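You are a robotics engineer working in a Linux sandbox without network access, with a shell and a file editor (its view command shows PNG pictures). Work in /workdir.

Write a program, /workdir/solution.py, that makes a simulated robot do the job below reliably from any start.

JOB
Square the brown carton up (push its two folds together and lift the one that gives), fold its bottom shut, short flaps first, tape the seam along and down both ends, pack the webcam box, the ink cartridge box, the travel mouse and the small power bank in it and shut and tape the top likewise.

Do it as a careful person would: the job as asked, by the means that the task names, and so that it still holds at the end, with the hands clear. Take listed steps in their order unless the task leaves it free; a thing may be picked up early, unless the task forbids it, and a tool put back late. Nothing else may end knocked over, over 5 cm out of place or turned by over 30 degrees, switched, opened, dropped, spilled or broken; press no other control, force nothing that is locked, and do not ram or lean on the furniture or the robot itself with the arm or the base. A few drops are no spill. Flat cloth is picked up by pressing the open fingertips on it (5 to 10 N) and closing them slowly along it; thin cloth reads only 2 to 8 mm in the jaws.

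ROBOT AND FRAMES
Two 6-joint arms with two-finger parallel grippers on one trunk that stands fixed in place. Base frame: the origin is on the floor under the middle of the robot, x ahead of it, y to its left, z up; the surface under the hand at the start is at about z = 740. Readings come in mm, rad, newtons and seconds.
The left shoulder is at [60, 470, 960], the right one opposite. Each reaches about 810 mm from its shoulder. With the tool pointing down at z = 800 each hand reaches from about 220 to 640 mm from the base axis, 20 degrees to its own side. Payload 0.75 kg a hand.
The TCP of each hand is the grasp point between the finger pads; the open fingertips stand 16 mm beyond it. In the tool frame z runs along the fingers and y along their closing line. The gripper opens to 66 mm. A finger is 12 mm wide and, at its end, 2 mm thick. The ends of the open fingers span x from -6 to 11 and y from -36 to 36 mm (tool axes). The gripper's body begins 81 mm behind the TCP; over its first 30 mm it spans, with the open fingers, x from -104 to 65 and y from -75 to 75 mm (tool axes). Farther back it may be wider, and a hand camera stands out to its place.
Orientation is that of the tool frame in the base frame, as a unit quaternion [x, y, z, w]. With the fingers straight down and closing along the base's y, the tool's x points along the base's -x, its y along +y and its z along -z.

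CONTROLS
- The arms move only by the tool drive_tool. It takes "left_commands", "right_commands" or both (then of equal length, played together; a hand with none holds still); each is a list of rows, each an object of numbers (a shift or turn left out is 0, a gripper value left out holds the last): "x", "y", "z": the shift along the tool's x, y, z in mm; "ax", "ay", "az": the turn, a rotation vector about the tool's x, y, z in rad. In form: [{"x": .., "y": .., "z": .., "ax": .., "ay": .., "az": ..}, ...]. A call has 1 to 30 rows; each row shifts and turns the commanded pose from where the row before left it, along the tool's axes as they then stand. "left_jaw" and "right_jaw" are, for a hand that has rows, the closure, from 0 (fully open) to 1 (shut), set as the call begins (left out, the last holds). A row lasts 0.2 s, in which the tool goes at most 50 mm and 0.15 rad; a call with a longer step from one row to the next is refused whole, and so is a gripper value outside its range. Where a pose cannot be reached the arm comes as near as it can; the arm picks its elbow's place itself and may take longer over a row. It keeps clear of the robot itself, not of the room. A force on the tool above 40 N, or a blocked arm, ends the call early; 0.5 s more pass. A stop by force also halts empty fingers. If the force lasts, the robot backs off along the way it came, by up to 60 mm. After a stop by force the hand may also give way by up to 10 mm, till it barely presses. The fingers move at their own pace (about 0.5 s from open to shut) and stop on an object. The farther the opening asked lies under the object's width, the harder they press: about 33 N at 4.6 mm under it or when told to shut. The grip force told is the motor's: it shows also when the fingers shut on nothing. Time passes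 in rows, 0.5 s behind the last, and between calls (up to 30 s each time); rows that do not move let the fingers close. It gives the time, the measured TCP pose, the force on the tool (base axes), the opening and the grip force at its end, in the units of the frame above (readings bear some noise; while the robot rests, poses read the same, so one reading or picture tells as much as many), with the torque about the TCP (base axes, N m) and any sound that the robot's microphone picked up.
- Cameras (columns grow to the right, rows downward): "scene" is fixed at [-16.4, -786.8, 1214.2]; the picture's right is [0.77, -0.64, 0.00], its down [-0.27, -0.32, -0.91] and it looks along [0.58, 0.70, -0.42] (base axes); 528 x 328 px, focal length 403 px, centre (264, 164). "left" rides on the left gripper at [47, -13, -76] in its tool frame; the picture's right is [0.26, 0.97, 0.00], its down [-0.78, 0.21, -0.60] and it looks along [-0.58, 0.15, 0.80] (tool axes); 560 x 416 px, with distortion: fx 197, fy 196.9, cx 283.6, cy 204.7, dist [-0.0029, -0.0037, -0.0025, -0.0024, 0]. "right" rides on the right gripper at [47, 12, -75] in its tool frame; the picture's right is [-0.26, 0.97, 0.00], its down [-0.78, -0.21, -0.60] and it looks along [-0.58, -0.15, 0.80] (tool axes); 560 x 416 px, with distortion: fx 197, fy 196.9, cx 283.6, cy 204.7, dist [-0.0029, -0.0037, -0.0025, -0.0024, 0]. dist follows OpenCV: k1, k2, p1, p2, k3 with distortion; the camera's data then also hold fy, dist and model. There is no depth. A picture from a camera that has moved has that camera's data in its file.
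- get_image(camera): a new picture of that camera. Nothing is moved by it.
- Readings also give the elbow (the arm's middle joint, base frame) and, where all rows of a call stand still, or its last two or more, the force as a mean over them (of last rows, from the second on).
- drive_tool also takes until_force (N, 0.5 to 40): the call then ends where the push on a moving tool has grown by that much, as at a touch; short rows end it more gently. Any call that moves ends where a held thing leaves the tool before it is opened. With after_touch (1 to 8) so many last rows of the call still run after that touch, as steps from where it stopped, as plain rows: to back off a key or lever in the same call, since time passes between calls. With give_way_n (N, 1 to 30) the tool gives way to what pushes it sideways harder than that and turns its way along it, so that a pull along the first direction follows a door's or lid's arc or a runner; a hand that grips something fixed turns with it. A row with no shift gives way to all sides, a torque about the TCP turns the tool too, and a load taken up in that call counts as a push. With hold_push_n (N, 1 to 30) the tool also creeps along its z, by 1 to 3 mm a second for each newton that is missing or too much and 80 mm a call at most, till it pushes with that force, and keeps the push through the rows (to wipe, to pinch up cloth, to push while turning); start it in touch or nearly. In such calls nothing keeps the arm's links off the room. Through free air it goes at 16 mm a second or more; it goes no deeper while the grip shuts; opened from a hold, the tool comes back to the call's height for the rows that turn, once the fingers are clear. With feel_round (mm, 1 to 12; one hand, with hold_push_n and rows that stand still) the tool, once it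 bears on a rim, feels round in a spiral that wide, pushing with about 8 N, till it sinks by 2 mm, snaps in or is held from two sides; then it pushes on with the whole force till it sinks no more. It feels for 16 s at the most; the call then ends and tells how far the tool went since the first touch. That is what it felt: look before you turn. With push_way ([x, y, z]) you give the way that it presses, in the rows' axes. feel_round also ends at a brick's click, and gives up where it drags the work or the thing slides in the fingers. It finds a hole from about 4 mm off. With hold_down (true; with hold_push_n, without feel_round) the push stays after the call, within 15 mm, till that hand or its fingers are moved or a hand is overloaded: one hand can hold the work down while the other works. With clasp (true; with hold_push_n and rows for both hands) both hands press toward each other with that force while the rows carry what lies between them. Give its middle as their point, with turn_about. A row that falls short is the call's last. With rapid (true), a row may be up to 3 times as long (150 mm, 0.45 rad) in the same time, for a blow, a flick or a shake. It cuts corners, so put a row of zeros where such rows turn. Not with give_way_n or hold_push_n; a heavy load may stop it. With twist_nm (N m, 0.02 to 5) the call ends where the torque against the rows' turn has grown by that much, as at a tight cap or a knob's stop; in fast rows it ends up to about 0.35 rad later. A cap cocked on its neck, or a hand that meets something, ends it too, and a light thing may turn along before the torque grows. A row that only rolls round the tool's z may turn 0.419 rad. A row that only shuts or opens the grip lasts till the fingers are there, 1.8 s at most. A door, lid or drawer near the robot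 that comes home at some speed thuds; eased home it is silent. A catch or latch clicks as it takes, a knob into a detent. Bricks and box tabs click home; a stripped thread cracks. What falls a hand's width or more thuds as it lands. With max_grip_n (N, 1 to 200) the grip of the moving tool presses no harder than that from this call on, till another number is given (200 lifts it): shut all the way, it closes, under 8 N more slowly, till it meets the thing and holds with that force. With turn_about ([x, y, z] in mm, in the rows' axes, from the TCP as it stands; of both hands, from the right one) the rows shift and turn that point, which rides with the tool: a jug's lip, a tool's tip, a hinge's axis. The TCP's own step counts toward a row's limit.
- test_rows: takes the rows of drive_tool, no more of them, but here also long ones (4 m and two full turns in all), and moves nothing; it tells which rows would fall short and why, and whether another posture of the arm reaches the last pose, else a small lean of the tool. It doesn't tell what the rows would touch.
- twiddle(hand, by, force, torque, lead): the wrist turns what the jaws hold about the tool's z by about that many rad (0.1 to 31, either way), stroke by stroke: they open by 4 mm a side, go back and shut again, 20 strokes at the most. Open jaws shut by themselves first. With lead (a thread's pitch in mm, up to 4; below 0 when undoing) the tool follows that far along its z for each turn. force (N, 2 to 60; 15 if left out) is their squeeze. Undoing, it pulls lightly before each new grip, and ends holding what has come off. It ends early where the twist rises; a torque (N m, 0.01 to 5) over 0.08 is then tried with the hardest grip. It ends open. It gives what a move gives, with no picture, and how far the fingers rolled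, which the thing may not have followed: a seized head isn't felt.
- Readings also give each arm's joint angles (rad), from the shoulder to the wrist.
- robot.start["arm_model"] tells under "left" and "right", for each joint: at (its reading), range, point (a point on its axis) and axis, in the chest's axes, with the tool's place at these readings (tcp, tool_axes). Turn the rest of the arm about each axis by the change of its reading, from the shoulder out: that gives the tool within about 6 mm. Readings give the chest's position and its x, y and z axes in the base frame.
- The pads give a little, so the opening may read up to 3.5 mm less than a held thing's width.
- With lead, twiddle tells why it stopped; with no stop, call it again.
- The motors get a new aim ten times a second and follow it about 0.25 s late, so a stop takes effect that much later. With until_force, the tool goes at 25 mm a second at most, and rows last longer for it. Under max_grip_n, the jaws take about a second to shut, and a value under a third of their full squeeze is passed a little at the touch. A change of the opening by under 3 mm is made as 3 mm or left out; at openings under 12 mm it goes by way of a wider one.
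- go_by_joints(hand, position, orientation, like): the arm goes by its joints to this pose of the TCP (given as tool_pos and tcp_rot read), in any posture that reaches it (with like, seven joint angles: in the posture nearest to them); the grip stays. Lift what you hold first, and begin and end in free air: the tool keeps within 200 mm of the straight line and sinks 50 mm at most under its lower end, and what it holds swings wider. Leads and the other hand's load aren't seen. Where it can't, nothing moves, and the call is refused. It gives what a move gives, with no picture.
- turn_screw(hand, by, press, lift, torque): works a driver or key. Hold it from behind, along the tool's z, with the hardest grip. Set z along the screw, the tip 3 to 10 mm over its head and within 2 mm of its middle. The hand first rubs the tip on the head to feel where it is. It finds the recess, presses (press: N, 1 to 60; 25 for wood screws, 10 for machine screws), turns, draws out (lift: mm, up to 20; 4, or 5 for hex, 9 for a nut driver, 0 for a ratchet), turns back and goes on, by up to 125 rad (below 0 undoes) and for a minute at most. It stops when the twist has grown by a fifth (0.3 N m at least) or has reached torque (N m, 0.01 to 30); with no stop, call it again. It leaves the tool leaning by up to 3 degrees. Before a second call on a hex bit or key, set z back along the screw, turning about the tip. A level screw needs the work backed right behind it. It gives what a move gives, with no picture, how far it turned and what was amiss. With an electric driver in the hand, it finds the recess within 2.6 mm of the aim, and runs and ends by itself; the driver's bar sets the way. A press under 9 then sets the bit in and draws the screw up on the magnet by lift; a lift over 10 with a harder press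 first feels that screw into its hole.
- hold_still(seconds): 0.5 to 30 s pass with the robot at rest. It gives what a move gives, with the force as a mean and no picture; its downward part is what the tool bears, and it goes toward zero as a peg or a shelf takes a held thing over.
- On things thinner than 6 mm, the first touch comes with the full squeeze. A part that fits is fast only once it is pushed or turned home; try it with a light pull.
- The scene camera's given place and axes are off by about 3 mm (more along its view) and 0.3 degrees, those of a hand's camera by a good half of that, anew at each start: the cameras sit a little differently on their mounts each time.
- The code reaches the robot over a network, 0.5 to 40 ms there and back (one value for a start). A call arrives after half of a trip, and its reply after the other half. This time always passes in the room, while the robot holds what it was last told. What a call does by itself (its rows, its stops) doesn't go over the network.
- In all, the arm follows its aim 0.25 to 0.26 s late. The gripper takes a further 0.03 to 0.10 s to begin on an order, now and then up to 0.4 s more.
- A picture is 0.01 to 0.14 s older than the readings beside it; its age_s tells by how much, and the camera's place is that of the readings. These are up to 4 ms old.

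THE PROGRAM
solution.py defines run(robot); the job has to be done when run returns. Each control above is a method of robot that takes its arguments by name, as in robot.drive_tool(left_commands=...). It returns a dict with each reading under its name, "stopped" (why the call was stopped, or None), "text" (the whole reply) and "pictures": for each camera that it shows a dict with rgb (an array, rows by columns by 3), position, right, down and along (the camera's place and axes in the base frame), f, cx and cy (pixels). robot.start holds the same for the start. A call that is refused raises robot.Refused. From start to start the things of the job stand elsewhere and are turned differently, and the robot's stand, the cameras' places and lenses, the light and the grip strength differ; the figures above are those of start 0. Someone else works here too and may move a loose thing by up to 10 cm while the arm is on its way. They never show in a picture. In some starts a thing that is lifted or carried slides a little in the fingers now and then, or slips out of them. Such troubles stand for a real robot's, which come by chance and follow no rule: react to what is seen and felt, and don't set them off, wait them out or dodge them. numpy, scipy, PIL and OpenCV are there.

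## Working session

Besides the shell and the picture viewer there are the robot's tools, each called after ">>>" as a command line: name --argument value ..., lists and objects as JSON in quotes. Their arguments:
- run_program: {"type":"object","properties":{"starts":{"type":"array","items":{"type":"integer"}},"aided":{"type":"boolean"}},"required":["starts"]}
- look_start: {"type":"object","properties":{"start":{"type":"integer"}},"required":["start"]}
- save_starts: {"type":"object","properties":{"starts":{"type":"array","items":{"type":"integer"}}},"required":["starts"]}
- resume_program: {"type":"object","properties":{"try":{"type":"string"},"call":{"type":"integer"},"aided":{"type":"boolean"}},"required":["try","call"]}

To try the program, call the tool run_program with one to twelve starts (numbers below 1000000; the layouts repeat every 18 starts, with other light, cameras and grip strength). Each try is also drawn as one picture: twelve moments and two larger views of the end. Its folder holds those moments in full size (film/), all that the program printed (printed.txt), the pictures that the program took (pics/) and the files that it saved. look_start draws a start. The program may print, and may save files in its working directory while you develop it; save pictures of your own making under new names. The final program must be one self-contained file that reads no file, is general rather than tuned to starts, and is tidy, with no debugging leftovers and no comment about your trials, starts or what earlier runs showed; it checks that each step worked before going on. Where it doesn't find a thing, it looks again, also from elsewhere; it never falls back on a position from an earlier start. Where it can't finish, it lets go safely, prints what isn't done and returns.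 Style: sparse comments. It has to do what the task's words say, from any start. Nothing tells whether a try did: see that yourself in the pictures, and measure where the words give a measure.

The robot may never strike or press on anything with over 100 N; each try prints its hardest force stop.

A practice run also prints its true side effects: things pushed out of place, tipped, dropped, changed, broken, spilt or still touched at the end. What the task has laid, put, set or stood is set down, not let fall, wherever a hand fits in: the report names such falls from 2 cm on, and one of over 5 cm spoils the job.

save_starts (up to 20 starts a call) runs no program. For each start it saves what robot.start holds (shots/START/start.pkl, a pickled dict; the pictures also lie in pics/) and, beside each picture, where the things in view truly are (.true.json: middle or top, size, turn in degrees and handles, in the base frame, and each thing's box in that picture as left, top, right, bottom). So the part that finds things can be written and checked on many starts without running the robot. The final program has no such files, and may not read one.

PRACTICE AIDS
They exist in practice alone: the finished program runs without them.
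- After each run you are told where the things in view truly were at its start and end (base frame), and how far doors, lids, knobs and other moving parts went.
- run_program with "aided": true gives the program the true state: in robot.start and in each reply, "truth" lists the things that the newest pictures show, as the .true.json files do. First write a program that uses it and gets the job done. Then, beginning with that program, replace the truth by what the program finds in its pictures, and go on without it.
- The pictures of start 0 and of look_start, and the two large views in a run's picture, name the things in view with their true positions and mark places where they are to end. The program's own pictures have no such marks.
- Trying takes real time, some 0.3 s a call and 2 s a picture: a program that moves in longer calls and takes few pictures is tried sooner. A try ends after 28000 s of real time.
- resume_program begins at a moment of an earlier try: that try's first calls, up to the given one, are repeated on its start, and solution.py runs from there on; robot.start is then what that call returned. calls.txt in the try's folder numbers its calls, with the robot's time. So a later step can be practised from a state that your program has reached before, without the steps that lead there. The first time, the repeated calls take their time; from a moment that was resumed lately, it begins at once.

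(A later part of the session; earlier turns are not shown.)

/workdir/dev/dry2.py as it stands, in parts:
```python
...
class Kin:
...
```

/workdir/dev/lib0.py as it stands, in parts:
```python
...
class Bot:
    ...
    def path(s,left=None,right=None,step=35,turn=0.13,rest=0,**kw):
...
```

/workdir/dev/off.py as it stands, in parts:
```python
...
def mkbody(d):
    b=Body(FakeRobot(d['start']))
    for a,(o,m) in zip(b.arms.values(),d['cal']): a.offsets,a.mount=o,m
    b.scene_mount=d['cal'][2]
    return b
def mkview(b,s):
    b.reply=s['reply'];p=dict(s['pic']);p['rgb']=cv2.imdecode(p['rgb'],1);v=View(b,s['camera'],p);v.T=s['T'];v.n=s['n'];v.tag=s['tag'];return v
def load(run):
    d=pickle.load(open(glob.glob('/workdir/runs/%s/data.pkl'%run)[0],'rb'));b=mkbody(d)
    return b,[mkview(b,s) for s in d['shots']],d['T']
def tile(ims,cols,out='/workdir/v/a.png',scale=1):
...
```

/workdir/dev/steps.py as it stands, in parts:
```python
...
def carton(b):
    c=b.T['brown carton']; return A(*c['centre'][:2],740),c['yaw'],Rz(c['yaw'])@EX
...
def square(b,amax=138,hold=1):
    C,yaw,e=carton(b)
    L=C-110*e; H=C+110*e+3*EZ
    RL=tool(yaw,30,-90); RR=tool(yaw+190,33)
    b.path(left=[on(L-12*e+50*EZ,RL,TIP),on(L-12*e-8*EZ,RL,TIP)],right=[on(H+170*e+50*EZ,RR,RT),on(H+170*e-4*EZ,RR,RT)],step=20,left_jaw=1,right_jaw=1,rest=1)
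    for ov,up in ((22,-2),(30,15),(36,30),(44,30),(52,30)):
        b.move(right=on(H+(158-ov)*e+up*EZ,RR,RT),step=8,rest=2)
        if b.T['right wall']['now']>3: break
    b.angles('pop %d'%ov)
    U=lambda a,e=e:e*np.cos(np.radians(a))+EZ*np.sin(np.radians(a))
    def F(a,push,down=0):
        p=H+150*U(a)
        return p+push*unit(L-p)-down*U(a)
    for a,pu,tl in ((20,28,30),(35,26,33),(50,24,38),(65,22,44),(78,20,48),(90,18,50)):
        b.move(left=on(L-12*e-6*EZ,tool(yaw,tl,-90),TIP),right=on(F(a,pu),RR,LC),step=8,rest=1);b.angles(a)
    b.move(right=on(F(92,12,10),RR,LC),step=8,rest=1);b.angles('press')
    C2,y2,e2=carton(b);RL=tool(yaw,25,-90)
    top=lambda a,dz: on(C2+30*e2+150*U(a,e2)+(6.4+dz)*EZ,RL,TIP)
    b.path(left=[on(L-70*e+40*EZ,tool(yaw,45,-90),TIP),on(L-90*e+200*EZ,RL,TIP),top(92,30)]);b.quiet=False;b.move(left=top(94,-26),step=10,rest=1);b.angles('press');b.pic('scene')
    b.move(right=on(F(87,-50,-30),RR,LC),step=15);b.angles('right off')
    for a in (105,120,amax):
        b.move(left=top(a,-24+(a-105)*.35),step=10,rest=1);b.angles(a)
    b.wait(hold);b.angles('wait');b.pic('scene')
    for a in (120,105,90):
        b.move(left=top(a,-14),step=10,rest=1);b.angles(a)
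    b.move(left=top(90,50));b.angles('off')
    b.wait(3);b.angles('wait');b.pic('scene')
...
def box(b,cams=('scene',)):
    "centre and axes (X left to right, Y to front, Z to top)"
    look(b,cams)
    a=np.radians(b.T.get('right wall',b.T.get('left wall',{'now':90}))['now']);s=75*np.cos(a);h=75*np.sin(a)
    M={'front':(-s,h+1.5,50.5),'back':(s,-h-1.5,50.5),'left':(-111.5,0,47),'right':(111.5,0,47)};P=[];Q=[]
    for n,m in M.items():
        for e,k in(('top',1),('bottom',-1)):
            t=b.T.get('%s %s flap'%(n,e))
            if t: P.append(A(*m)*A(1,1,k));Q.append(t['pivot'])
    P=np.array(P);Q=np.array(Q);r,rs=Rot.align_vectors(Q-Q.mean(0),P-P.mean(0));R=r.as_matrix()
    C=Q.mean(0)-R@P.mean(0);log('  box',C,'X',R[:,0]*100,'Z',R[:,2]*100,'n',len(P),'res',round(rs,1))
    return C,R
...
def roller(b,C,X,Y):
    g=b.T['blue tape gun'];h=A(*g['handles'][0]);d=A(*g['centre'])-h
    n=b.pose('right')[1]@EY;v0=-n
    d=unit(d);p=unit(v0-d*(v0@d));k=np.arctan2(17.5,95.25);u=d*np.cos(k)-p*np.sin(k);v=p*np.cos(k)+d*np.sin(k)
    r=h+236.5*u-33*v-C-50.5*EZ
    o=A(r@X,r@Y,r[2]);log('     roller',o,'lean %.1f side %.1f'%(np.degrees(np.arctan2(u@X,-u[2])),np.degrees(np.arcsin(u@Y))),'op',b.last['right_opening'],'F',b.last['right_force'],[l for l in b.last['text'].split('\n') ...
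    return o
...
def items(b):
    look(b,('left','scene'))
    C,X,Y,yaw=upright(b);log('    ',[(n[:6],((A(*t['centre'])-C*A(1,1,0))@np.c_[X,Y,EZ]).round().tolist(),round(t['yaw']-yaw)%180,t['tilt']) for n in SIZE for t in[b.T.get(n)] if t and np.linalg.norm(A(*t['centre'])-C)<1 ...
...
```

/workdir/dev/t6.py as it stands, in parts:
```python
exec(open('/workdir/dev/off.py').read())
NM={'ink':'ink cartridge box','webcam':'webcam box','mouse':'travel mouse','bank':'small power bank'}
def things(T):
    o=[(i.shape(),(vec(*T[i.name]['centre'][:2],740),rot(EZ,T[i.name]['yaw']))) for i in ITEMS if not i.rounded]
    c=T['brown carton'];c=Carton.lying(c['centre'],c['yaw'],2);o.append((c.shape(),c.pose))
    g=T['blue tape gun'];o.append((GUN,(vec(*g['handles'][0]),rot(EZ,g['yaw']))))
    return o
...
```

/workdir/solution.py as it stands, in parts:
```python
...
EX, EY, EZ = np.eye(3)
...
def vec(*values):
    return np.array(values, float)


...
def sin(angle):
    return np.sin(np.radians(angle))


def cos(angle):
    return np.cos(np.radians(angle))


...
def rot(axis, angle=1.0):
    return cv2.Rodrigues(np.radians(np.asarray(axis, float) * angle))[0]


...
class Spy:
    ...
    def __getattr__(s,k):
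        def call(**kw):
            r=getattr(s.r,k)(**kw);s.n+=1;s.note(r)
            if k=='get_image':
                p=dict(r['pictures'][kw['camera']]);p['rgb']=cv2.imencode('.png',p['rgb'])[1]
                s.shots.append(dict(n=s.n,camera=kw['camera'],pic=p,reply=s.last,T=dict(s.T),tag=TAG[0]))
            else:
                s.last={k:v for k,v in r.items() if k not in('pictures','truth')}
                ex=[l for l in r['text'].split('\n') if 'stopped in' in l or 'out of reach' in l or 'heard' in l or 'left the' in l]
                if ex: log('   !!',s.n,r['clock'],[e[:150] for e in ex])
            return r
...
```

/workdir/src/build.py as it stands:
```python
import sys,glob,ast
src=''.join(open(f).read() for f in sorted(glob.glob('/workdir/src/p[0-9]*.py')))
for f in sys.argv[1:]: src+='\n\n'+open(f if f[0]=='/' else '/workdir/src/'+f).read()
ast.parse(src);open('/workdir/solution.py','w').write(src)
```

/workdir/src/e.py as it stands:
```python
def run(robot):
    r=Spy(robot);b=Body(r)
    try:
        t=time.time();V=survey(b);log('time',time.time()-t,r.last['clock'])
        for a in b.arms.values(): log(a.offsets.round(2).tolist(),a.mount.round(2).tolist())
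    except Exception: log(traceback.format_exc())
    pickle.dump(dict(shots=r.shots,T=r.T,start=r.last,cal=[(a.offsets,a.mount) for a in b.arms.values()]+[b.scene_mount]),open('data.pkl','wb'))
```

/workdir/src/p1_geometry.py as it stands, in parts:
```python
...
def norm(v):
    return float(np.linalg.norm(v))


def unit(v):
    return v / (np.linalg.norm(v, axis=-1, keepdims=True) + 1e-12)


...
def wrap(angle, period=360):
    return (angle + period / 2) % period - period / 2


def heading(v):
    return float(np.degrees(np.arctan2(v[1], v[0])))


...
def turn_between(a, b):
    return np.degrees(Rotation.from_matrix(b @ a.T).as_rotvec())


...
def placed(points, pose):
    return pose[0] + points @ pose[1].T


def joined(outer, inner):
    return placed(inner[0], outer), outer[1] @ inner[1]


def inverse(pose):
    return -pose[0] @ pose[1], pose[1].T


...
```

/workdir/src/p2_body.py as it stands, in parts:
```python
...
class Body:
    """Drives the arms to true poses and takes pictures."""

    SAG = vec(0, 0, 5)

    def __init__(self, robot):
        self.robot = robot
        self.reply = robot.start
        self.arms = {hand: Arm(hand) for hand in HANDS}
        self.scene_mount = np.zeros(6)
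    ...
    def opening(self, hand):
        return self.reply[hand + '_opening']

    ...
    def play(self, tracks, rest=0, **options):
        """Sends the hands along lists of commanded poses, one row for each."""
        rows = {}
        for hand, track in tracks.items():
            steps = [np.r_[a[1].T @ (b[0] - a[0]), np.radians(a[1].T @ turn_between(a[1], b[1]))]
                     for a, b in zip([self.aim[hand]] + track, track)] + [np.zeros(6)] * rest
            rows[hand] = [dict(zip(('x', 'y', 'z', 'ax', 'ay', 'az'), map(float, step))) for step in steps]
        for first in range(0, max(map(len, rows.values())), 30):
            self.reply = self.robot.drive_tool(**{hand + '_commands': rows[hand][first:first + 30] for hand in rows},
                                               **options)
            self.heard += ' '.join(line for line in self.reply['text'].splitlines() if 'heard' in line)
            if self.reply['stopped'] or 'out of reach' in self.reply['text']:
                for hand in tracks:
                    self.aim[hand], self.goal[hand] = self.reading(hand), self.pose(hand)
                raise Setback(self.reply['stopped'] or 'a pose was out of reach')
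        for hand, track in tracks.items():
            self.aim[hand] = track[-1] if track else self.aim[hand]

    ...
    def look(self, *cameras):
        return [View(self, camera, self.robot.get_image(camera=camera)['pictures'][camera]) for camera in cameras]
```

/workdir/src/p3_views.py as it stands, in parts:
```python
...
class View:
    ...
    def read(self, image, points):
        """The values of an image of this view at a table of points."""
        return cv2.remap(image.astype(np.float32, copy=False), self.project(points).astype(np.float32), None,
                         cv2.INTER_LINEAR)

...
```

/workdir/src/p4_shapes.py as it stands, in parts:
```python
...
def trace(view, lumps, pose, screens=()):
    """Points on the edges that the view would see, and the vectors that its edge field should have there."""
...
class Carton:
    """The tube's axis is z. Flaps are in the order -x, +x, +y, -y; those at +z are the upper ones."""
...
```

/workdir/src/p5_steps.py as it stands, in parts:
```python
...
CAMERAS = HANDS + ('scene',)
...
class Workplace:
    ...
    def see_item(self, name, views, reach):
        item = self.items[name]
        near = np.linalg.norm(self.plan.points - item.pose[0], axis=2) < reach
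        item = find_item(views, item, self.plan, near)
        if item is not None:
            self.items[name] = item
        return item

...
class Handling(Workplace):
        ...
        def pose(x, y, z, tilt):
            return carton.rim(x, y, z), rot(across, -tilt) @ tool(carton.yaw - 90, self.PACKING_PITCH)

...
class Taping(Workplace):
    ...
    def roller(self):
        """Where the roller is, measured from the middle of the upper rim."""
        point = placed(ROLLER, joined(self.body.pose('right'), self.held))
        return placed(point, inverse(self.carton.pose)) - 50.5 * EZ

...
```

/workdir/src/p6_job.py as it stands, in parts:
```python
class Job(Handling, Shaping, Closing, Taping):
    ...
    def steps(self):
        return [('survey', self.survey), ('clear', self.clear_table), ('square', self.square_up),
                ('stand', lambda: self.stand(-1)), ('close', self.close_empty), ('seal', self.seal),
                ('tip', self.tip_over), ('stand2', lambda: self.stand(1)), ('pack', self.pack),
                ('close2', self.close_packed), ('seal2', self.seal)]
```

```bash
cd /workdir; cat > src/dev.py <<'E'


import pickle, time, zlib, base64, traceback
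np.set_printoptions(precision=1, suppress=True, linewidth=220)
def log(*a):
    with open('log.txt','a') as f: print(*a,file=f)
class Spy:
    def __init__(s,r,n=0): s.r=r;s.start=r.start;s.n=s.n0=n;s.T={};s.shots=[];s.last={k:v for k,v in r.start.items() if k not in('pictures','truth')};s.note(r.start)
    def note(s,r):
        for t in r.get('truth') or []: s.T[t['name'].replace('brown carton ','')]=dict(t,n=s.n)
    def fresh(s): return {k:v for k,v in s.T.items() if v['n']>s.n0}
    def __getattr__(s,k):
        def call(**kw):
            s.n+=1;r=getattr(s.r,k)(**kw)
            if k=='get_image':
                s.note(r);p=dict(r['pictures'][kw['camera']]);del p['rgb']
                s.shots.append(dict(n=s.n,n0=s.n0,camera=kw['camera'],pic=p,reply=s.last,T=s.fresh(),tag=TAG[0]))
            else:
                s.n0=s.n;s.last={k:v for k,v in r.items() if k not in('pictures','truth')}
                ex=[l for l in r['text'].split('\n') if 'stopped in' in l or 'out of reach' in l or 'heard' in l or 'left the' in l]
                if ex or r['stopped']: log('   !!',s.n,r['clock'],r['stopped'],[e[:120] for e in ex])
            return r
        return call
TAG=['']
def true_carton(T,guess):
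    sh=T.get('right wall',T.get('left wall',{'now':guess.shear}))['now'];s=75*cos(sh);h=75*sin(sh)
    M={'front':(-s,h+1.5,50.5),'back':(s,-h-1.5,50.5),'left':(-111.5,0,47),'right':(111.5,0,47)};P=[];Q=[];A=[]
    for n,m in M.items():
        for e,k in(('top',1),('bottom',-1)):
            t=T.get('%s %s flap'%(n,e))
            if t: P.append(vec(*m)*(1,1,k));Q.append(t['pivot']);A.append(t['now'])
    if len(P)<3: return None
    P=np.array(P);Q=np.array(Q);R=Rotation.align_vectors(Q-Q.mean(0),P-P.mean(0))[0].as_matrix();C=Q.mean(0)-R@P.mean(0)
    S=max((np.diag(vec(*d)) for d in((1,1,1),(-1,-1,1),(1,-1,-1),(-1,1,-1))),key=lambda S:np.trace(guess.pose[1].T@R@S))
    up,lo=list(guess.upper),list(guess.lower)
    for p,a in zip(P@S,A):
        i=(0 if p[0]<0 else 1) if abs(p[0])>100 else (2 if p[1]>0 else 3)
        (up if p[2]>0 else lo)[i]=a
    return Carton((C,R@S),sh if S[2,2]>0 else 180-sh,tuple(up),tuple(lo))
def show(c): return 'none' if c is None else '%s yaw %.1f tilt %.0f sh %.0f up %s lo %s'%(c.pose[0],c.yaw,min(np.degrees(np.arccos(np.clip(np.abs(c.pose[1][2]),0,1)))),c.shear,np.round(c.upper).astype(int).tolist(),np.round(c.lower).astype(int).tolist())
def true_roller(T,hand):
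    g=T.get('blue tape gun')
    if not g: return None
    h=vec(*g['handles'][0]);d=unit(vec(*g['centre'])-h);v0=-hand[1][:,1]
    p=unit(v0-d*(v0@d));k=np.arctan2(17.5,95.25);u=d*np.cos(k)-p*np.sin(k);v=p*np.cos(k)+d*np.sin(k)
    return h,np.c_[u,v,np.cross(u,v)]
_fit=fit;QUAL=[0]
def fit(*a,**k):
    r=_fit(*a,**k);QUAL[0]=r[1];return r
class Dev(Job):
    OVERRIDE=False;depth=0
    def say(s,*a): r=s.body.robot;log('  %d %.0fs'%(r.n,r.last['clock']),*a)
    def mark(s,what,**k):
        r=s.body.robot;s.marks.append(dict(n=r.n,n0=r.n0,what=what,tag=TAG[0],carton=s.carton,**k))
    def checked(s,what,f,views,*a,**k):
        if s.depth: return f(views,*a,**k)
        s.depth=1;err=None;t=time.process_time();s.mark(what,args=a,kw=k)
        try: out=f(views,*a,**k)
        except Setback as e: err=e
        finally: s.depth=0
        c=s.carton;tr=true_carton(s.body.robot.fresh(),c)
        s.say(what,'q %.2f cpu %.1f'%(QUAL[0],time.process_time()-t),err or '',show(c))
        if tr:
            d=c.pose[0]-tr.pose[0];dy=wrap(c.yaw-tr.yaw);fl=max([abs(c.upper[i]-tr.upper[i]) for i in a[0]]) if what=='flaps' else 0
            bad=err or norm(d[:2])>10 or abs(dy)>4 or fl>10 or (what=='shear' and abs(c.shear-tr.shear)>6)
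            log('        %s err'%('BAD' if bad else '   '),d,'%.1f'%dy,'true',show(tr))
            if bad and s.OVERRIDE and norm(turn_between(tr.pose[1],rot(EZ,tr.yaw-c.yaw)@c.pose[1]))<12:
                s.carton=replace(tr,pose=(tr.pose[0],rot(EZ,tr.yaw-c.yaw)@c.pose[1]),upper=tr.upper if what=='flaps' else c.upper,lower=c.lower)
                return {'locate':s.carton,'shear':tr.shear}.get(what) or min(tr.upper[i] for i in a[0])
        if err: raise err
        return out
    def locate(s,*a,**k): return s.checked('locate',super().locate,*a,**k)
    def see_shear(s,*a,**k): return s.checked('shear',super().see_shear,*a,**k)
    def see_flaps(s,*a,**k): return s.checked('flaps',super().see_flaps,*a,**k)
    def peek(s,what):
        s.body.robot.get_image(camera='scene');s.say(what,'true',show(true_carton(s.body.robot.fresh(),s.carton)),'F',s.body.reply['left_force'],s.body.reply['right_force'])
    def see_item(s,name,views,reach):
        s.mark('item',item=s.items[name],reach=reach);t=time.process_time();it=super().see_item(name,views,reach);tr=s.body.robot.fresh().get(name)
        s.say('item',name[:6],reach,'cpu %.1f'%(time.process_time()-t),it and (it.pose[0][:2].round().tolist(),round(heading(it.pose[1][:,0]))),
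              tr and it and ('err',(it.pose[0]-tr['centre'])[:2].round().tolist(),round(wrap(heading(it.pose[1][:,0])-tr['yaw']-90*(tr['size'][0]<tr['size'][1]),180)),tr['tilt']) or tr and tr['centre'])
        return it
    def gunerr(s):
        h=s.body.pose('right');g=true_roller(s.body.robot.fresh(),h)
        if g:
            c=true_carton(s.body.robot.fresh(),s.carton) or s.carton;X,Y,_=c.pose[1].T;u=g[1][:,0];t=joined(inverse(h),g)
            log('        true roller',placed(placed(ROLLER,g),inverse(c.pose))-50.5*EZ,'est',s.roller(),'lean %.0f side %.0f'%(np.degrees(np.arctan2(u@X,-u[2])),np.degrees(np.arcsin(u@Y))),
                'in hand err',placed(ROLLER,s.held)-placed(ROLLER,t),'piv %.0f/%.0f'%tuple(np.degrees(np.arctan2(p[1][2,0],p[1][0,0])) for p in(s.held,t)),'pinch',inverse(t)[0],'op %.0f'%s.body.opening('right'),'box',(c.pose[0]-s.carton.pose[0])[:2],round(c.yaw-s.carton.yaw,1))
            return t
    def see_gun_in_hand(s,views,pivots):
        s.mark('gun',held=s.held,pivots=pivots);err=None
        try: super().see_gun_in_hand(views,pivots)
        except Setback as e: err=e
        s.say('gun in hand q %.2f'%QUAL[0],err or '');t=s.gunerr()
        if t and s.OVERRIDE and (err or norm(placed(ROLLER,s.held)-placed(ROLLER,t))>9): log('   BAD');s.held=t
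        elif err: raise err
    def roll(s,*a,**k):
        super().roll(*a,**k)
        if PEEK: s.body.robot.get_image(camera='scene');s.say('roll',a[-1]);s.gunerr()
PEEK=True
def devrun(robot,resume=None,first=None,last=None,override=False):
    st=pickle.loads(zlib.decompress(base64.b64decode(resume))) if resume else None
    r=Spy(robot,st['n'] if st else 0);j=Dev(r);j.OVERRIDE=override;j.marks=[];b=j.body
    if st:
        j.__dict__.update(st['job']);b.__dict__.update(st['body']);j.left,j.right=b.arms.values();first=first or st['next']
    names=[n for n,_ in j.steps()];t=time.time()
    def dump():
        pickle.dump(dict(shots=r.shots,T=r.T,start=r.last,marks=j.marks,gains=b.gains,cal=[(a.offsets,a.mount) for a in b.arms.values()]+[b.scene_mount]),open('data.pkl','wb'))
    try:
        for n,f in j.steps()[names.index(first or names[0]):]:
            TAG[0]=n;log('==',n,'call',r.n,'clock',r.last['clock'],'real %.0f'%(time.time()-t))
            open('ck_%s.txt'%n,'wb').write(base64.b64encode(zlib.compress(pickle.dumps(dict(n=r.n,next=n,job={k:v for k,v in j.__dict__.items() if k not in('body','left','right','marks','plan','OVERRIDE')},body={k:v for k,v in b.__dict__.items() if k not in('robot','reply')})))))
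            if n==last: break
            f();dump()
    except Exception:
        log('FAILED',TAG[0],traceback.format_exc()[-700:])
        try: j.body.look(*CAMERAS);log('   true',show(true_carton(r.fresh(),j.carton)))
        except Exception: pass
    log('end call',r.n,'clock',r.last['clock'],'real %.0f'%(time.time()-t));dump()
E
cat > src/mk.py <<'E'
"""python src/mk.py [run-glob step] [last=STEP] [ov] [x=extra.py]"""
import sys,glob,subprocess
a=[x for x in sys.argv[1:] if '=' not in x and x!='ov'];k=dict(x.split('=') for x in sys.argv[1:] if '=' in x)
ck=open(glob.glob('/workdir/runs/%s*/ck_%s.txt'%tuple(a))[0]).read() if a else None
open('/workdir/src/e.py','w').write('def run(robot):\n    devrun(robot,%r,%r,%r,%r)\n'%(ck,k.get('first'),k.get('last'),'ov' in sys.argv))
subprocess.run([sys.executable,'/workdir/src/build.py','dev.py']+([k['x']] if 'x' in k else [])+['e.py'],check=True)
if a:
    import re;print([l for l in open(glob.glob('/workdir/runs/%s*/log.txt'%a[0])[0]) if l.startswith('== '+a[1]+' ')])
E
python - <<'E'
s=open('/workdir/dev/off.py').read()
s=s.replace("p['rgb']=cv2.imdecode(p['rgb'],1);","p['rgb']=cv2.imdecode(p['rgb'],1) if 'rgb' in p else cv2.imread('%s/pics/%03d_%s.png'%(b.dir,s['n'],s['camera']))[...,::-1].copy();")
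s=s.replace("""    d=pickle.load(open(glob.glob('/workdir/runs/%s/data.pkl'%run)[0],'rb'));b=mkbody(d)
""","""    f=glob.glob('/workdir/runs/%s/data.pkl'%run)[0];d=pickle.load(open(f,'rb'));b=mkbody(d);b.dir=os.path.dirname(f)
""")
open('/workdir/dev/off.py','w').write(s)
E
python src/mk.py ov last=stand
```

```text
(no output)
```

```bash
cd /workdir; python src/mk.py ov
```

```text
(no output)
```

>>> run_program --starts '[17,0,4,8]' --aided true

```text
start 17: the program ran to its end; ended at 0 s after 3 calls; force stops 0; side effects: none; picture: runs/058_start17/film.png
truly, at the start (base frame, mm): brown carton middle [430.0, -156.0, 742.0], turned -78.0 degrees; webcam box middle [330.0, 61.0, 765.0], turned -174.0 degrees; brown carton inside top [386.0, -165.0, 818.0], turned -78.0 degrees; ink cartridge box middle [507.0, 255.0, 764.0], turned 125.0 degrees; travel mouse middle [452.0, 78.0, 756.0], turned -115.0 degrees; small power bank middle [588.0, 127.0, 751.0], turned 7.0 degrees; brown carton left wall middle [422.0, -122.0, 748.0], turned to 2.0 degrees (shut 90.0, open 0.0); brown carton left bottom flap middle [339.0, -139.0, 748.0], turned to 0.0 degrees (shut 90.0, open 0.0); brown carton back bottom flap middle [374.0, -321.0, 751.0], turned to 0.0 degrees (shut 90.0, open 0.0); brown carton front bottom flap middle [343.0, -175.0, 742.0], turned to 0.0 degrees (shut 90.0, open 0.0); brown carton back wall middle [461.0, -303.0, 751.0], turned to 178.0 degrees (shut 90.0, open 0.0); brown carton left top flap middle [505.0, -104.0, 748.0], turned to 0.0 degrees (shut 90.0, open 0.0); brown carton right bottom flap middle [385.0, -355.0, 744.0], turned to -0.0 degrees (shut 90.0, open 0.0); brown carton right wall middle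 [468.0, -337.0, 744.0], turned to 2.0 degrees (shut 90.0, open 0.0); brown carton front top flap middle [517.0, -138.0, 742.0], turned to 0.0 degrees (shut 90.0, open 0.0); brown carton back top flap middle [548.0, -284.0, 751.0], turned to 0.0 degrees (shut 90.0, open 0.0)
truly, at the end (base frame, mm): brown carton middle [430.0, -156.0, 742.0], turned -78.0 degrees; webcam box middle [330.0, 61.0, 765.0], turned -174.0 degrees; brown carton inside top [386.0, -165.0, 818.0], turned -78.0 degrees; ink cartridge box middle [507.0, 255.0, 764.0], turned 125.0 degrees; travel mouse middle [452.0, 78.0, 756.0], turned -115.0 degrees; small power bank middle [588.0, 127.0, 751.0], turned 7.0 degrees; brown carton left wall middle [422.0, -122.0, 748.0], turned to 2.0 degrees (shut 90.0, open 0.0); brown carton left bottom flap middle [339.0, -139.0, 748.0], turned to 0.0 degrees (shut 90.0, open 0.0); brown carton back bottom flap middle [374.0, -321.0, 751.0], turned to 0.0 degrees (shut 90.0, open 0.0); brown carton front bottom flap middle [343.0, -175.0, 742.0], turned to 0.0 degrees (shut 90.0, open 0.0); brown carton back wall middle [461.0, -303.0, 751.0], turned to 178.0 degrees (shut 90.0, open 0.0); brown carton left top flap middle [505.0, -104.0, 748.0], turned to 0.0 degrees (shut 90.0, open 0.0); brown carton right bottom flap middle [385.0, -355.0, 744.0], turned to -0.0 degrees (shut 90.0, open 0.0); brown carton right wall middle [468.0, -337.0, 744.0], turned to 2.0 degrees (shut 90.0, open 0.0); brown carton front top flap middle [517.0, -138.0, 742.0], turned to 0.0 degrees (shut 90.0, open 0.0); brown carton back top flap middle [548.0, -284.0, 751.0], turned to 0.0 degrees (shut 90.0, open 0.0)
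truly, parts that move: brown carton left wall turns from 90 (shut) to 0 (open) degrees: 2 at the start, 2 to 2 on the way, 2 at the end; brown carton left bottom flap turns from 90 (shut) to 0 (open) degrees: 0 at the start, 0 to 0 on the way, 0 at the end; brown carton back bottom flap turns from 90 (shut) to 0 (open) degrees: 0 at the start, 0 to 0 on the way, 0 at the end; brown carton front bottom flap turns from 90 (shut) to 0 (open) degrees: 0 at the start, 0 to 0 on the way, 0 at the end; brown carton back wall turns from 90 (shut) to 0 (open) degrees: 178 at the start, 178 to 178 on the way, 178 at the end; brown carton left top flap turns from 90 (shut) to 0 (open) degrees: 0 at the start, 0 to 0 on the way, 0 at the end; brown carton right bottom flap turns from 90 (shut) to 0 (open) degrees: -0 at the start, -0 to -0 on the way, -0 at the end; brown carton right wall turns from 90 (shut) to 0 (open) degrees: 2 at the start, 2 to 2 on the way, 2 at the end

start 0: the program ran to its end; ended at 0 s after 3 calls; force stops 0; side effects: none; picture: runs/058_start0/film.png
truly, at the start (base frame, mm): brown carton middle [432.0, -212.0, 742.0], turned -89.0 degrees; webcam box middle [571.0, 35.0, 765.0], turned 45.0 degrees; brown carton inside top [387.0, -213.0, 818.0], turned -89.0 degrees; ink cartridge box middle [605.0, 148.0, 764.0], turned -34.0 degrees; travel mouse middle [428.0, -31.0, 756.0], turned 2.0 degrees; small power bank middle [442.0, 138.0, 751.0], turned -98.0 degrees; brown carton back wall middle [435.0, -361.0, 751.0], turned to 178.0 degrees (shut 90.0, open 0.0); brown carton back bottom flap middle [346.0, -363.0, 751.0], turned to 0.0 degrees (shut 90.0, open 0.0); brown carton right wall middle [436.0, -397.0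, 744.0], turned to 2.0 degrees (shut 90.0, open 0.0); brown carton back top flap middle [524.0, -359.0, 751.0], turned to 0.0 degrees (shut 90.0, open 0.0); brown carton right bottom flap middle [351.0, -398.0, 744.0], turned to -0.0 degrees (shut 90.0, open 0.0); brown carton right top flap middle [521.0, -395.0, 744.0], turned to -0.0 degrees (shut 90.0, open 0.0); brown carton left wall middle [431.0, -176.0, 748.0], turned to 2.0 degrees (shut 90.0, open 0.0); brown carton front bottom flap middle [343.0, -213.0, 742.0], turned to 0.0 degrees (shut 90.0, open 0.0); brown carton front top flap middle [520.0, -210.0, 742.0], turned to 0.0 degrees (shut 90.0, open 0.0); brown carton left bottom flap middle [346.0, -178.0, 748.0], turned to 0.0 degrees (shut 90.0, open 0.0)
truly, at the end (base frame, mm): brown carton middle [432.0, -212.0, 742.0], turned -89.0 degrees; webcam box middle [571.0, 35.0, 765.0], turned 45.0 degrees; brown carton inside top [387.0, -213.0, 818.0], turned -89.0 degrees; ink cartridge box middle [605.0, 148.0, 764.0], turned -34.0 degrees; travel mouse middle [428.0, -31.0, 756.0], turned 2.0 degrees; small power bank middle [442.0, 138.0, 751.0], turned -98.0 degrees; brown carton back wall middle [435.0, -361.0, 751.0], turned to 178.0 degrees (shut 90.0, open 0.0); brown carton back bottom flap middle [346.0, -363.0, 751.0], turned to 0.0 degrees (shut 90.0, open 0.0); brown carton right wall middle [436.0, -397.0, 744.0], turned to 2.0 degrees (shut 90.0, open 0.0); brown carton back top flap middle [524.0, -359.0, 751.0], turned to 0.0 degrees (shut 90.0, open 0.0); brown carton right bottom flap middle [351.0, -398.0, 744.0], turned to -0.0 degrees (shut 90.0, open 0.0); brown carton right top flap middle [521.0, -395.0, 744.0], turned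 to -0.0 degrees (shut 90.0, open 0.0); brown carton left wall middle [431.0, -176.0, 748.0], turned to 2.0 degrees (shut 90.0, open 0.0); brown carton front bottom flap middle [343.0, -213.0, 742.0], turned to 0.0 degrees (shut 90.0, open 0.0); brown carton front top flap middle [520.0, -210.0, 742.0], turned to 0.0 degrees (shut 90.0, open 0.0); brown carton left bottom flap middle [346.0, -178.0, 748.0], turned to 0.0 degrees (shut 90.0, open 0.0)
truly, parts that move: brown carton back wall turns from 90 (shut) to 0 (open) degrees: 178 at the start, 178 to 178 on the way, 178 at the end; brown carton back bottom flap turns from 90 (shut) to 0 (open) degrees: 0 at the start, 0 to 0 on the way, 0 at the end; brown carton right wall turns from 90 (shut) to 0 (open) degrees: 2 at the start, 2 to 2 on the way, 2 at the end; brown carton back top flap turns from 90 (shut) to 0 (open) degrees: 0 at the start, 0 to 0 on the way, 0 at the end; brown carton right bottom flap turns from 90 (shut) to 0 (open) degrees: -0 at the start, -0 to -0 on the way, -0 at the end; brown carton right top flap turns from 90 (shut) to 0 (open) degrees: -0 at the start, -0 to -0 on the way, -0 at the end; brown carton left wall turns from 90 (shut) to 0 (open) degrees: 2 at the start, 2 to 2 on the way, 2 at the end; brown carton front bottom flap turns from 90 (shut) to 0 (open) degrees: 0 at the start, 0 to 0 on the way, 0 at the end

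start 4: the program ran to its end; ended at 0 s after 3 calls; force stops 0; side effects: none; picture: runs/058_start4/film.png
truly, at the start (base frame, mm): brown carton middle [410.0, -169.0, 742.0], turned -103.0 degrees; webcam box middle [596.0, 144.0, 765.0], turned 161.0 degrees; brown carton inside top [367.0, -159.0, 818.0], turned -103.0 degrees; ink cartridge box middle [443.0, 174.0, 764.0], turned 15.0 degrees; travel mouse middle [478.0, 58.0, 756.0], turned 117.0 degrees; small power bank middle [306.0, 55.0, 751.0], turned -76.0 degrees; brown carton back bottom flap middle [290.0, -295.0, 751.0], turned to 0.0 degrees (shut 90.0, open 0.0); brown carton back wall middle [377.0, -315.0, 751.0], turned to 178.0 degrees (shut 90.0, open 0.0); brown carton front bottom flap middle [323.0, -149.0, 742.0], turned to 0.0 degrees (shut 90.0, open 0.0); brown carton left bottom flap middle [335.0, -116.0, 748.0], turned to 0.0 degrees (shut 90.0, open 0.0); brown carton left wall middle [418.0, -134.0, 748.0], turned to 2.0 degrees (shut 90.0, open 0.0); brown carton back top flap middle [464.0, -334.0, 751.0], turned to 0.0 degrees (shut 90.0, open 0.0); brown carton front top flap middle [497.0, -188.0, 742.0], turned to 0.0 degrees (shut 90.0, open 0.0); brown carton left top flap middle [501.0, -153.0, 748.0], turned to 0.0 degrees (shut 90.0, open 0.0); blue tape gun middle [457.0, -543.0, 769.0], turned -10.0 degrees
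truly, at the end (base frame, mm): brown carton middle [410.0, -169.0, 742.0], turned -103.0 degrees; webcam box middle [596.0, 144.0, 765.0], turned 161.0 degrees; brown carton inside top [367.0, -159.0, 818.0], turned -103.0 degrees; ink cartridge box middle [443.0, 174.0, 764.0], turned 15.0 degrees; travel mouse middle [478.0, 58.0, 756.0], turned 117.0 degrees; small power bank middle [306.0, 55.0, 751.0], turned -76.0 degrees; brown carton back bottom flap middle [290.0, -295.0, 751.0], turned to 0.0 degrees (shut 90.0, open 0.0); brown carton back wall middle [377.0, -315.0, 751.0], turned to 178.0 degrees (shut 90.0, open 0.0); brown carton front bottom flap middle [323.0, -149.0, 742.0], turned to 0.0 degrees (shut 90.0, open 0.0); brown carton left bottom flap middle [335.0, -116.0, 748.0], turned to 0.0 degrees (shut 90.0, open 0.0); brown carton left wall middle [418.0, -134.0, 748.0], turned to 2.0 degrees (shut 90.0, open 0.0); brown carton back top flap middle [464.0, -334.0, 751.0], turned to 0.0 degrees (shut 90.0, open 0.0); brown carton front top flap middle [497.0, -188.0, 742.0], turned to 0.0 degrees (shut 90.0, open 0.0); brown carton left top flap middle [501.0, -153.0, 748.0], turned to 0.0 degrees (shut 90.0, open 0.0); blue tape gun middle [457.0, -543.0, 769.0], turned -10.0 degrees
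truly, parts that move: brown carton back bottom flap turns from 90 (shut) to 0 (open) degrees: 0 at the start, 0 to 0 on the way, 0 at the end; brown carton back wall turns from 90 (shut) to 0 (open) degrees: 178 at the start, 178 to 178 on the way, 178 at the end; brown carton front bottom flap turns from 90 (shut) to 0 (open) degrees: 0 at the start, 0 to 0 on the way, 0 at the end; brown carton left bottom flap turns from 90 (shut) to 0 (open) degrees: 0 at the start, 0 to 0 on the way, 0 at the end; brown carton left wall turns from 90 (shut) to 0 (open) degrees: 2 at the start, 2 to 2 on the way, 2 at the end; brown carton back top flap turns from 90 (shut) to 0 (open) degrees: 0 at the start, 0 to 0 on the way, 0 at the end; brown carton front top flap turns from 90 (shut) to 0 (open) degrees: 0 at the start, 0 to 0 on the way, 0 at the end; brown carton left top flap turns from 90 (shut) to 0 (open) degrees: 0 at the start, 0 to 0 on the way, 0 at the end

start 8: the program ran to its end; ended at 0 s after 3 calls; force stops 0; side effects: none; picture: runs/058_start8/film.png
truly, at the start (base frame, mm): brown carton middle [434.0, -68.0, 742.0], turned -61.0 degrees; webcam box middle [614.0, 366.0, 765.0], turned -97.0 degrees; brown carton inside top [395.0, -90.0, 818.0], turned -61.0 degrees; ink cartridge box middle [332.0, 173.0, 764.0], turned 7.0 degrees; travel mouse middle [474.0, 183.0, 756.0], turned -59.0 degrees; small power bank middle [583.0, 162.0, 751.0], turned -104.0 degrees; brown carton left bottom flap middle [343.0, -79.0, 748.0], turned to 0.0 degrees (shut 90.0, open 0.0); brown carton front bottom flap middle [356.0, -112.0, 742.0], turned to 0.0 degrees (shut 90.0, open 0.0); brown carton left wall middle [417.0,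 -38.0, 748.0], turned to 2.0 degrees (shut 90.0, open 0.0); brown carton back bottom flap middle [429.0, -243.0, 751.0], turned to 0.0 degrees (shut 90.0, open 0.0); brown carton left top flap middle [491.0, 4.0, 748.0], turned to 0.0 degrees (shut 90.0, open 0.0); brown carton front top flap middle [512.0, -25.0, 742.0], turned to 0.0 degrees (shut 90.0, open 0.0); brown carton back wall middle [507.0, -199.0, 751.0], turned to 178.0 degrees (shut 90.0, open 0.0); brown carton right bottom flap middle [450.0, -271.0, 744.0], turned to -0.0 degrees (shut 90.0, open 0.0); brown carton right wall middle [524.0, -230.0, 744.0], turned to 2.0 degrees (shut 90.0, open 0.0); brown carton back top flap middle [584.0, -156.0, 751.0], turned to 0.0 degrees (shut 90.0, open 0.0)
truly, at the end (base frame, mm): brown carton middle [434.0, -68.0, 742.0], turned -61.0 degrees; webcam box middle [614.0, 366.0, 765.0], turned -97.0 degrees; brown carton inside top [395.0, -90.0, 818.0], turned -61.0 degrees; ink cartridge box middle [332.0, 173.0, 764.0], turned 7.0 degrees; travel mouse middle [474.0, 183.0, 756.0], turned -59.0 degrees; small power bank middle [583.0, 162.0, 751.0], turned -104.0 degrees; brown carton left bottom flap middle [343.0, -79.0, 748.0], turned to 0.0 degrees (shut 90.0, open 0.0); brown carton front bottom flap middle [356.0, -112.0, 742.0], turned to 0.0 degrees (shut 90.0, open 0.0); brown carton left wall middle [417.0, -38.0, 748.0], turned to 2.0 degrees (shut 90.0, open 0.0); brown carton back bottom flap middle [429.0, -243.0, 751.0], turned to 0.0 degrees (shut 90.0, open 0.0); brown carton left top flap middle [491.0, 4.0, 748.0], turned to 0.0 degrees (shut 90.0, open 0.0); brown carton front top flap middle [512.0, -25.0, 742.0], turned to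 0.0 degrees (shut 90.0, open 0.0); brown carton back wall middle [507.0, -199.0, 751.0], turned to 178.0 degrees (shut 90.0, open 0.0); brown carton right bottom flap middle [450.0, -271.0, 744.0], turned to -0.0 degrees (shut 90.0, open 0.0); brown carton right wall middle [524.0, -230.0, 744.0], turned to 2.0 degrees (shut 90.0, open 0.0); brown carton back top flap middle [584.0, -156.0, 751.0], turned to 0.0 degrees (shut 90.0, open 0.0)
truly, parts that move: brown carton left bottom flap turns from 90 (shut) to 0 (open) degrees: 0 at the start, 0 to 0 on the way, 0 at the end; brown carton front bottom flap turns from 90 (shut) to 0 (open) degrees: 0 at the start, 0 to 0 on the way, 0 at the end; brown carton left wall turns from 90 (shut) to 0 (open) degrees: 2 at the start, 2 to 2 on the way, 2 at the end; brown carton back bottom flap turns from 90 (shut) to 0 (open) degrees: 0 at the start, 0 to 0 on the way, 0 at the end; brown carton left top flap turns from 90 (shut) to 0 (open) degrees: 0 at the start, 0 to 0 on the way, 0 at the end; brown carton front top flap turns from 90 (shut) to 0 (open) degrees: 0 at the start, 0 to 0 on the way, 0 at the end; brown carton back wall turns from 90 (shut) to 0 (open) degrees: 178 at the start, 178 to 178 on the way, 178 at the end; brown carton right bottom flap turns from 90 (shut) to 0 (open) degrees: -0 at the start, -0 to -0 on the way, -0 at the end
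```

```bash
cd /workdir; cat runs/058_start17/log.txt
```

```text
== survey call 0 clock 0.0 real 0
FAILED survey nt call last):
  File "solution.py", line 1619, in devrun
    open('ck_%s.txt'%n,'wb').write(base64.b64encode(zlib.compress(pickle.dumps(dict(n=r.n,next=n,job={k:v for k,v in j.__dict__.items() if k not in('body','left','right','marks','plan','OVERRIDE')},body={k:v for k,v in b.__dict__.items() if k not in('robot','reply')})))))
                                                                  ~~~~~~~~~~~~^^^^^^^^^^^^^^^^^^^^^^^^^^^^^^^^^^^^^^^^^^^^^^^^^^^^^^^^^^^^^^^^^^^^^^^^^^^^^^^^^^^^^^^^^^^^^^^^^^^^^^^^^^^^^^^^^^^^^^^^^^^^^^^^^^^^^^^^^^^^^^^^^^^^^^^^^^^^^^^^^^^^^^^^^^^^^^^^^^^^^^^^^^^^^^^
_pickle.PicklingError: Can't pickle <class '<run_path>.Arm'>: import of module '<run_path>' failed

end call 3 clock 0.0 real 2
```

```bash
cd /workdir; export OMP_NUM_THREADS=1 OPENBLAS_NUM_THREADS=1; python - <<'E'
s=open('src/dev.py').read()
s=s.replace("import pickle, time, zlib, base64, traceback","""import pickle, time, zlib, base64, traceback, io
class Pk(pickle.Pickler):
    def persistent_id(s,o): return (type(o).__name__,o.__dict__) if type(o).__name__ in('Arm','Carton','Item') else None
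class Unpk(pickle.Unpickler):
    def persistent_load(s,p): o=object.__new__(globals()[p[0]]);o.__dict__.update(p[1]);return o
def dumps(o): f=io.BytesIO();Pk(f).dump(o);return f.getvalue()
def loads(b): return Unpk(io.BytesIO(b)).load()""")
s=s.replace("pickle.loads(","loads(").replace("pickle.dumps(","dumps(")
s=s.replace("pickle.dump(dict(shots","open('data.pkl','wb').write(dumps(dict(shots").replace("+[b.scene_mount]),open('data.pkl','wb'))","+[b.scene_mount])))")
open('src/dev.py','w').write(s)
s=open('dev/off.py').read()
s=s.replace("np.set_printoptions(precision=1, suppress=True, linewidth=220)","exec(compile(open('/workdir/src/dev.py').read(),'dev.py','exec'))\nlog=print")
s=s.replace("d=pickle.load(open(f,'rb'));b=mkbody(d);b.dir=os.path.dirname(f)","d=loads(open(f,'rb').read());b=mkbody(d);b.dir=os.path.dirname(f);b.marks=d.get('marks');b.gains=d.get('gains',b.gains)")
open('dev/off.py','w').write(s)
E
cat > dev/smoke.py <<'E'
"""runs solution.py on a fake robot: recorded survey, then kinematics with blank-ish pictures"""
LIB=1
exec(open('/workdir/dev/dry2.py').read())
import runpy
d=pickle.load(open('/workdir/runs/057_start17/data.pkl','rb'));S={s['n']:s for s in d['shots']}
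class Fake(Kin):
    n=0;w=50
    def get_image(s,camera):
        s.n+=1;x=S.get(s.n) or [x for x in S.values() if x['camera']==camera][-1];p=dict(x['pic']);p['rgb']=cv2.imdecode(p['rgb'],1)
        return dict(pictures={camera:p},truth=[dict(t,name=k) for k,t in x['T'].items()],text='',stopped=None)
    def drive_tool(s,**k):
        s.n+=1;r=Kin.drive_tool(s,**k)
        if s.n+1 in S: s.r=r=S[s.n+1]['reply']
        return r
os.makedirs('/tmp/smoke',exist_ok=True);os.chdir('/tmp/smoke');os.system('rm -f *')
runpy.run_path('/workdir/solution.py')['run'](Fake(S[1]['reply']))
print(open('log.txt').read()[-1500:] if os.path.exists('log.txt') else '')
E
python src/mk.py ov; time python dev/smoke.py
```

```text
   !! 109 30.1 None ['heard: rip']
   !! 110 30.1 None ['heard: rip']
   !! 111 30.1 None ['heard: rip']
  114 30s item travel 45 cpu 0.3 ([430.0, 488.0], -3) ('err', [-22.0, 410.0], 22, 0)
   !! 115 30.1 None ['heard: rip']
   !! 116 30.1 None ['heard: rip']
  119 30s item travel 140 cpu 0.4 ([462.0, 491.0], 4) ('err', [10.0, 413.0], 29, 0)
   !! 120 30.1 None ['heard: rip']
   !! 121 30.1 None ['heard: rip']
   !! 122 30.1 None ['heard: rip']
  125 30s item travel 45 cpu 0.3 ([430.0, 488.0], -3) ('err', [-22.0, 410.0], 22, 0)
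   !! 126 30.1 None ['heard: rip']
   !! 127 30.1 None ['heard: rip']
  130 30s item travel 140 cpu 0.4 ([462.0, 491.0], 4) ('err', [10.0, 413.0], 29, 0)
   !! 131 30.1 None ['heard: rip']
   !! 132 30.1 None ['heard: rip']
   !! 133 30.1 None ['heard: rip']
  136 30s item travel 45 cpu 0.3 ([430.0, 488.0], -3) ('err', [-22.0, 410.0], 22, 0)
   !! 137 30.1 None ['heard: rip']
FAILED clear Traceback (most recent call last):
  File "/workdir/solution.py", line 1627, in devrun
    f();dump()
    ~^^
  File "/workdir/solution.py", line 1044, in clear_table
    self.park(item.name)
    ~~~~~~~~~^^^^^^^^^^^
  File "/workdir/solution.py", line 1019, in park
    held = self.pick(name)
  File "/workdir/solution.py", line 1011, in pick
    raise Setback(f'the {name} could not be gripped')
<run_path>.Setback: the travel mouse could not be gripped

   true [ 445.1 -229.5  746.2] yaw -78.0 tilt 1 sh 2 up [0, 0, 0, 0] lo [0, 0, 0, 0]
end call 140 clock 30.1 real 50

real	0m49.993s
user	0m50.745s
sys	0m1.036s
```

```bash
cd /workdir; sed -i 's/item = find_item(views, item, self.plan, near)/item = find_item(views, item, self.plan, near \& (self.bare | self.wooden))/' src/p5_steps.py; python src/mk.py ov
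```

```text
(no output)
```

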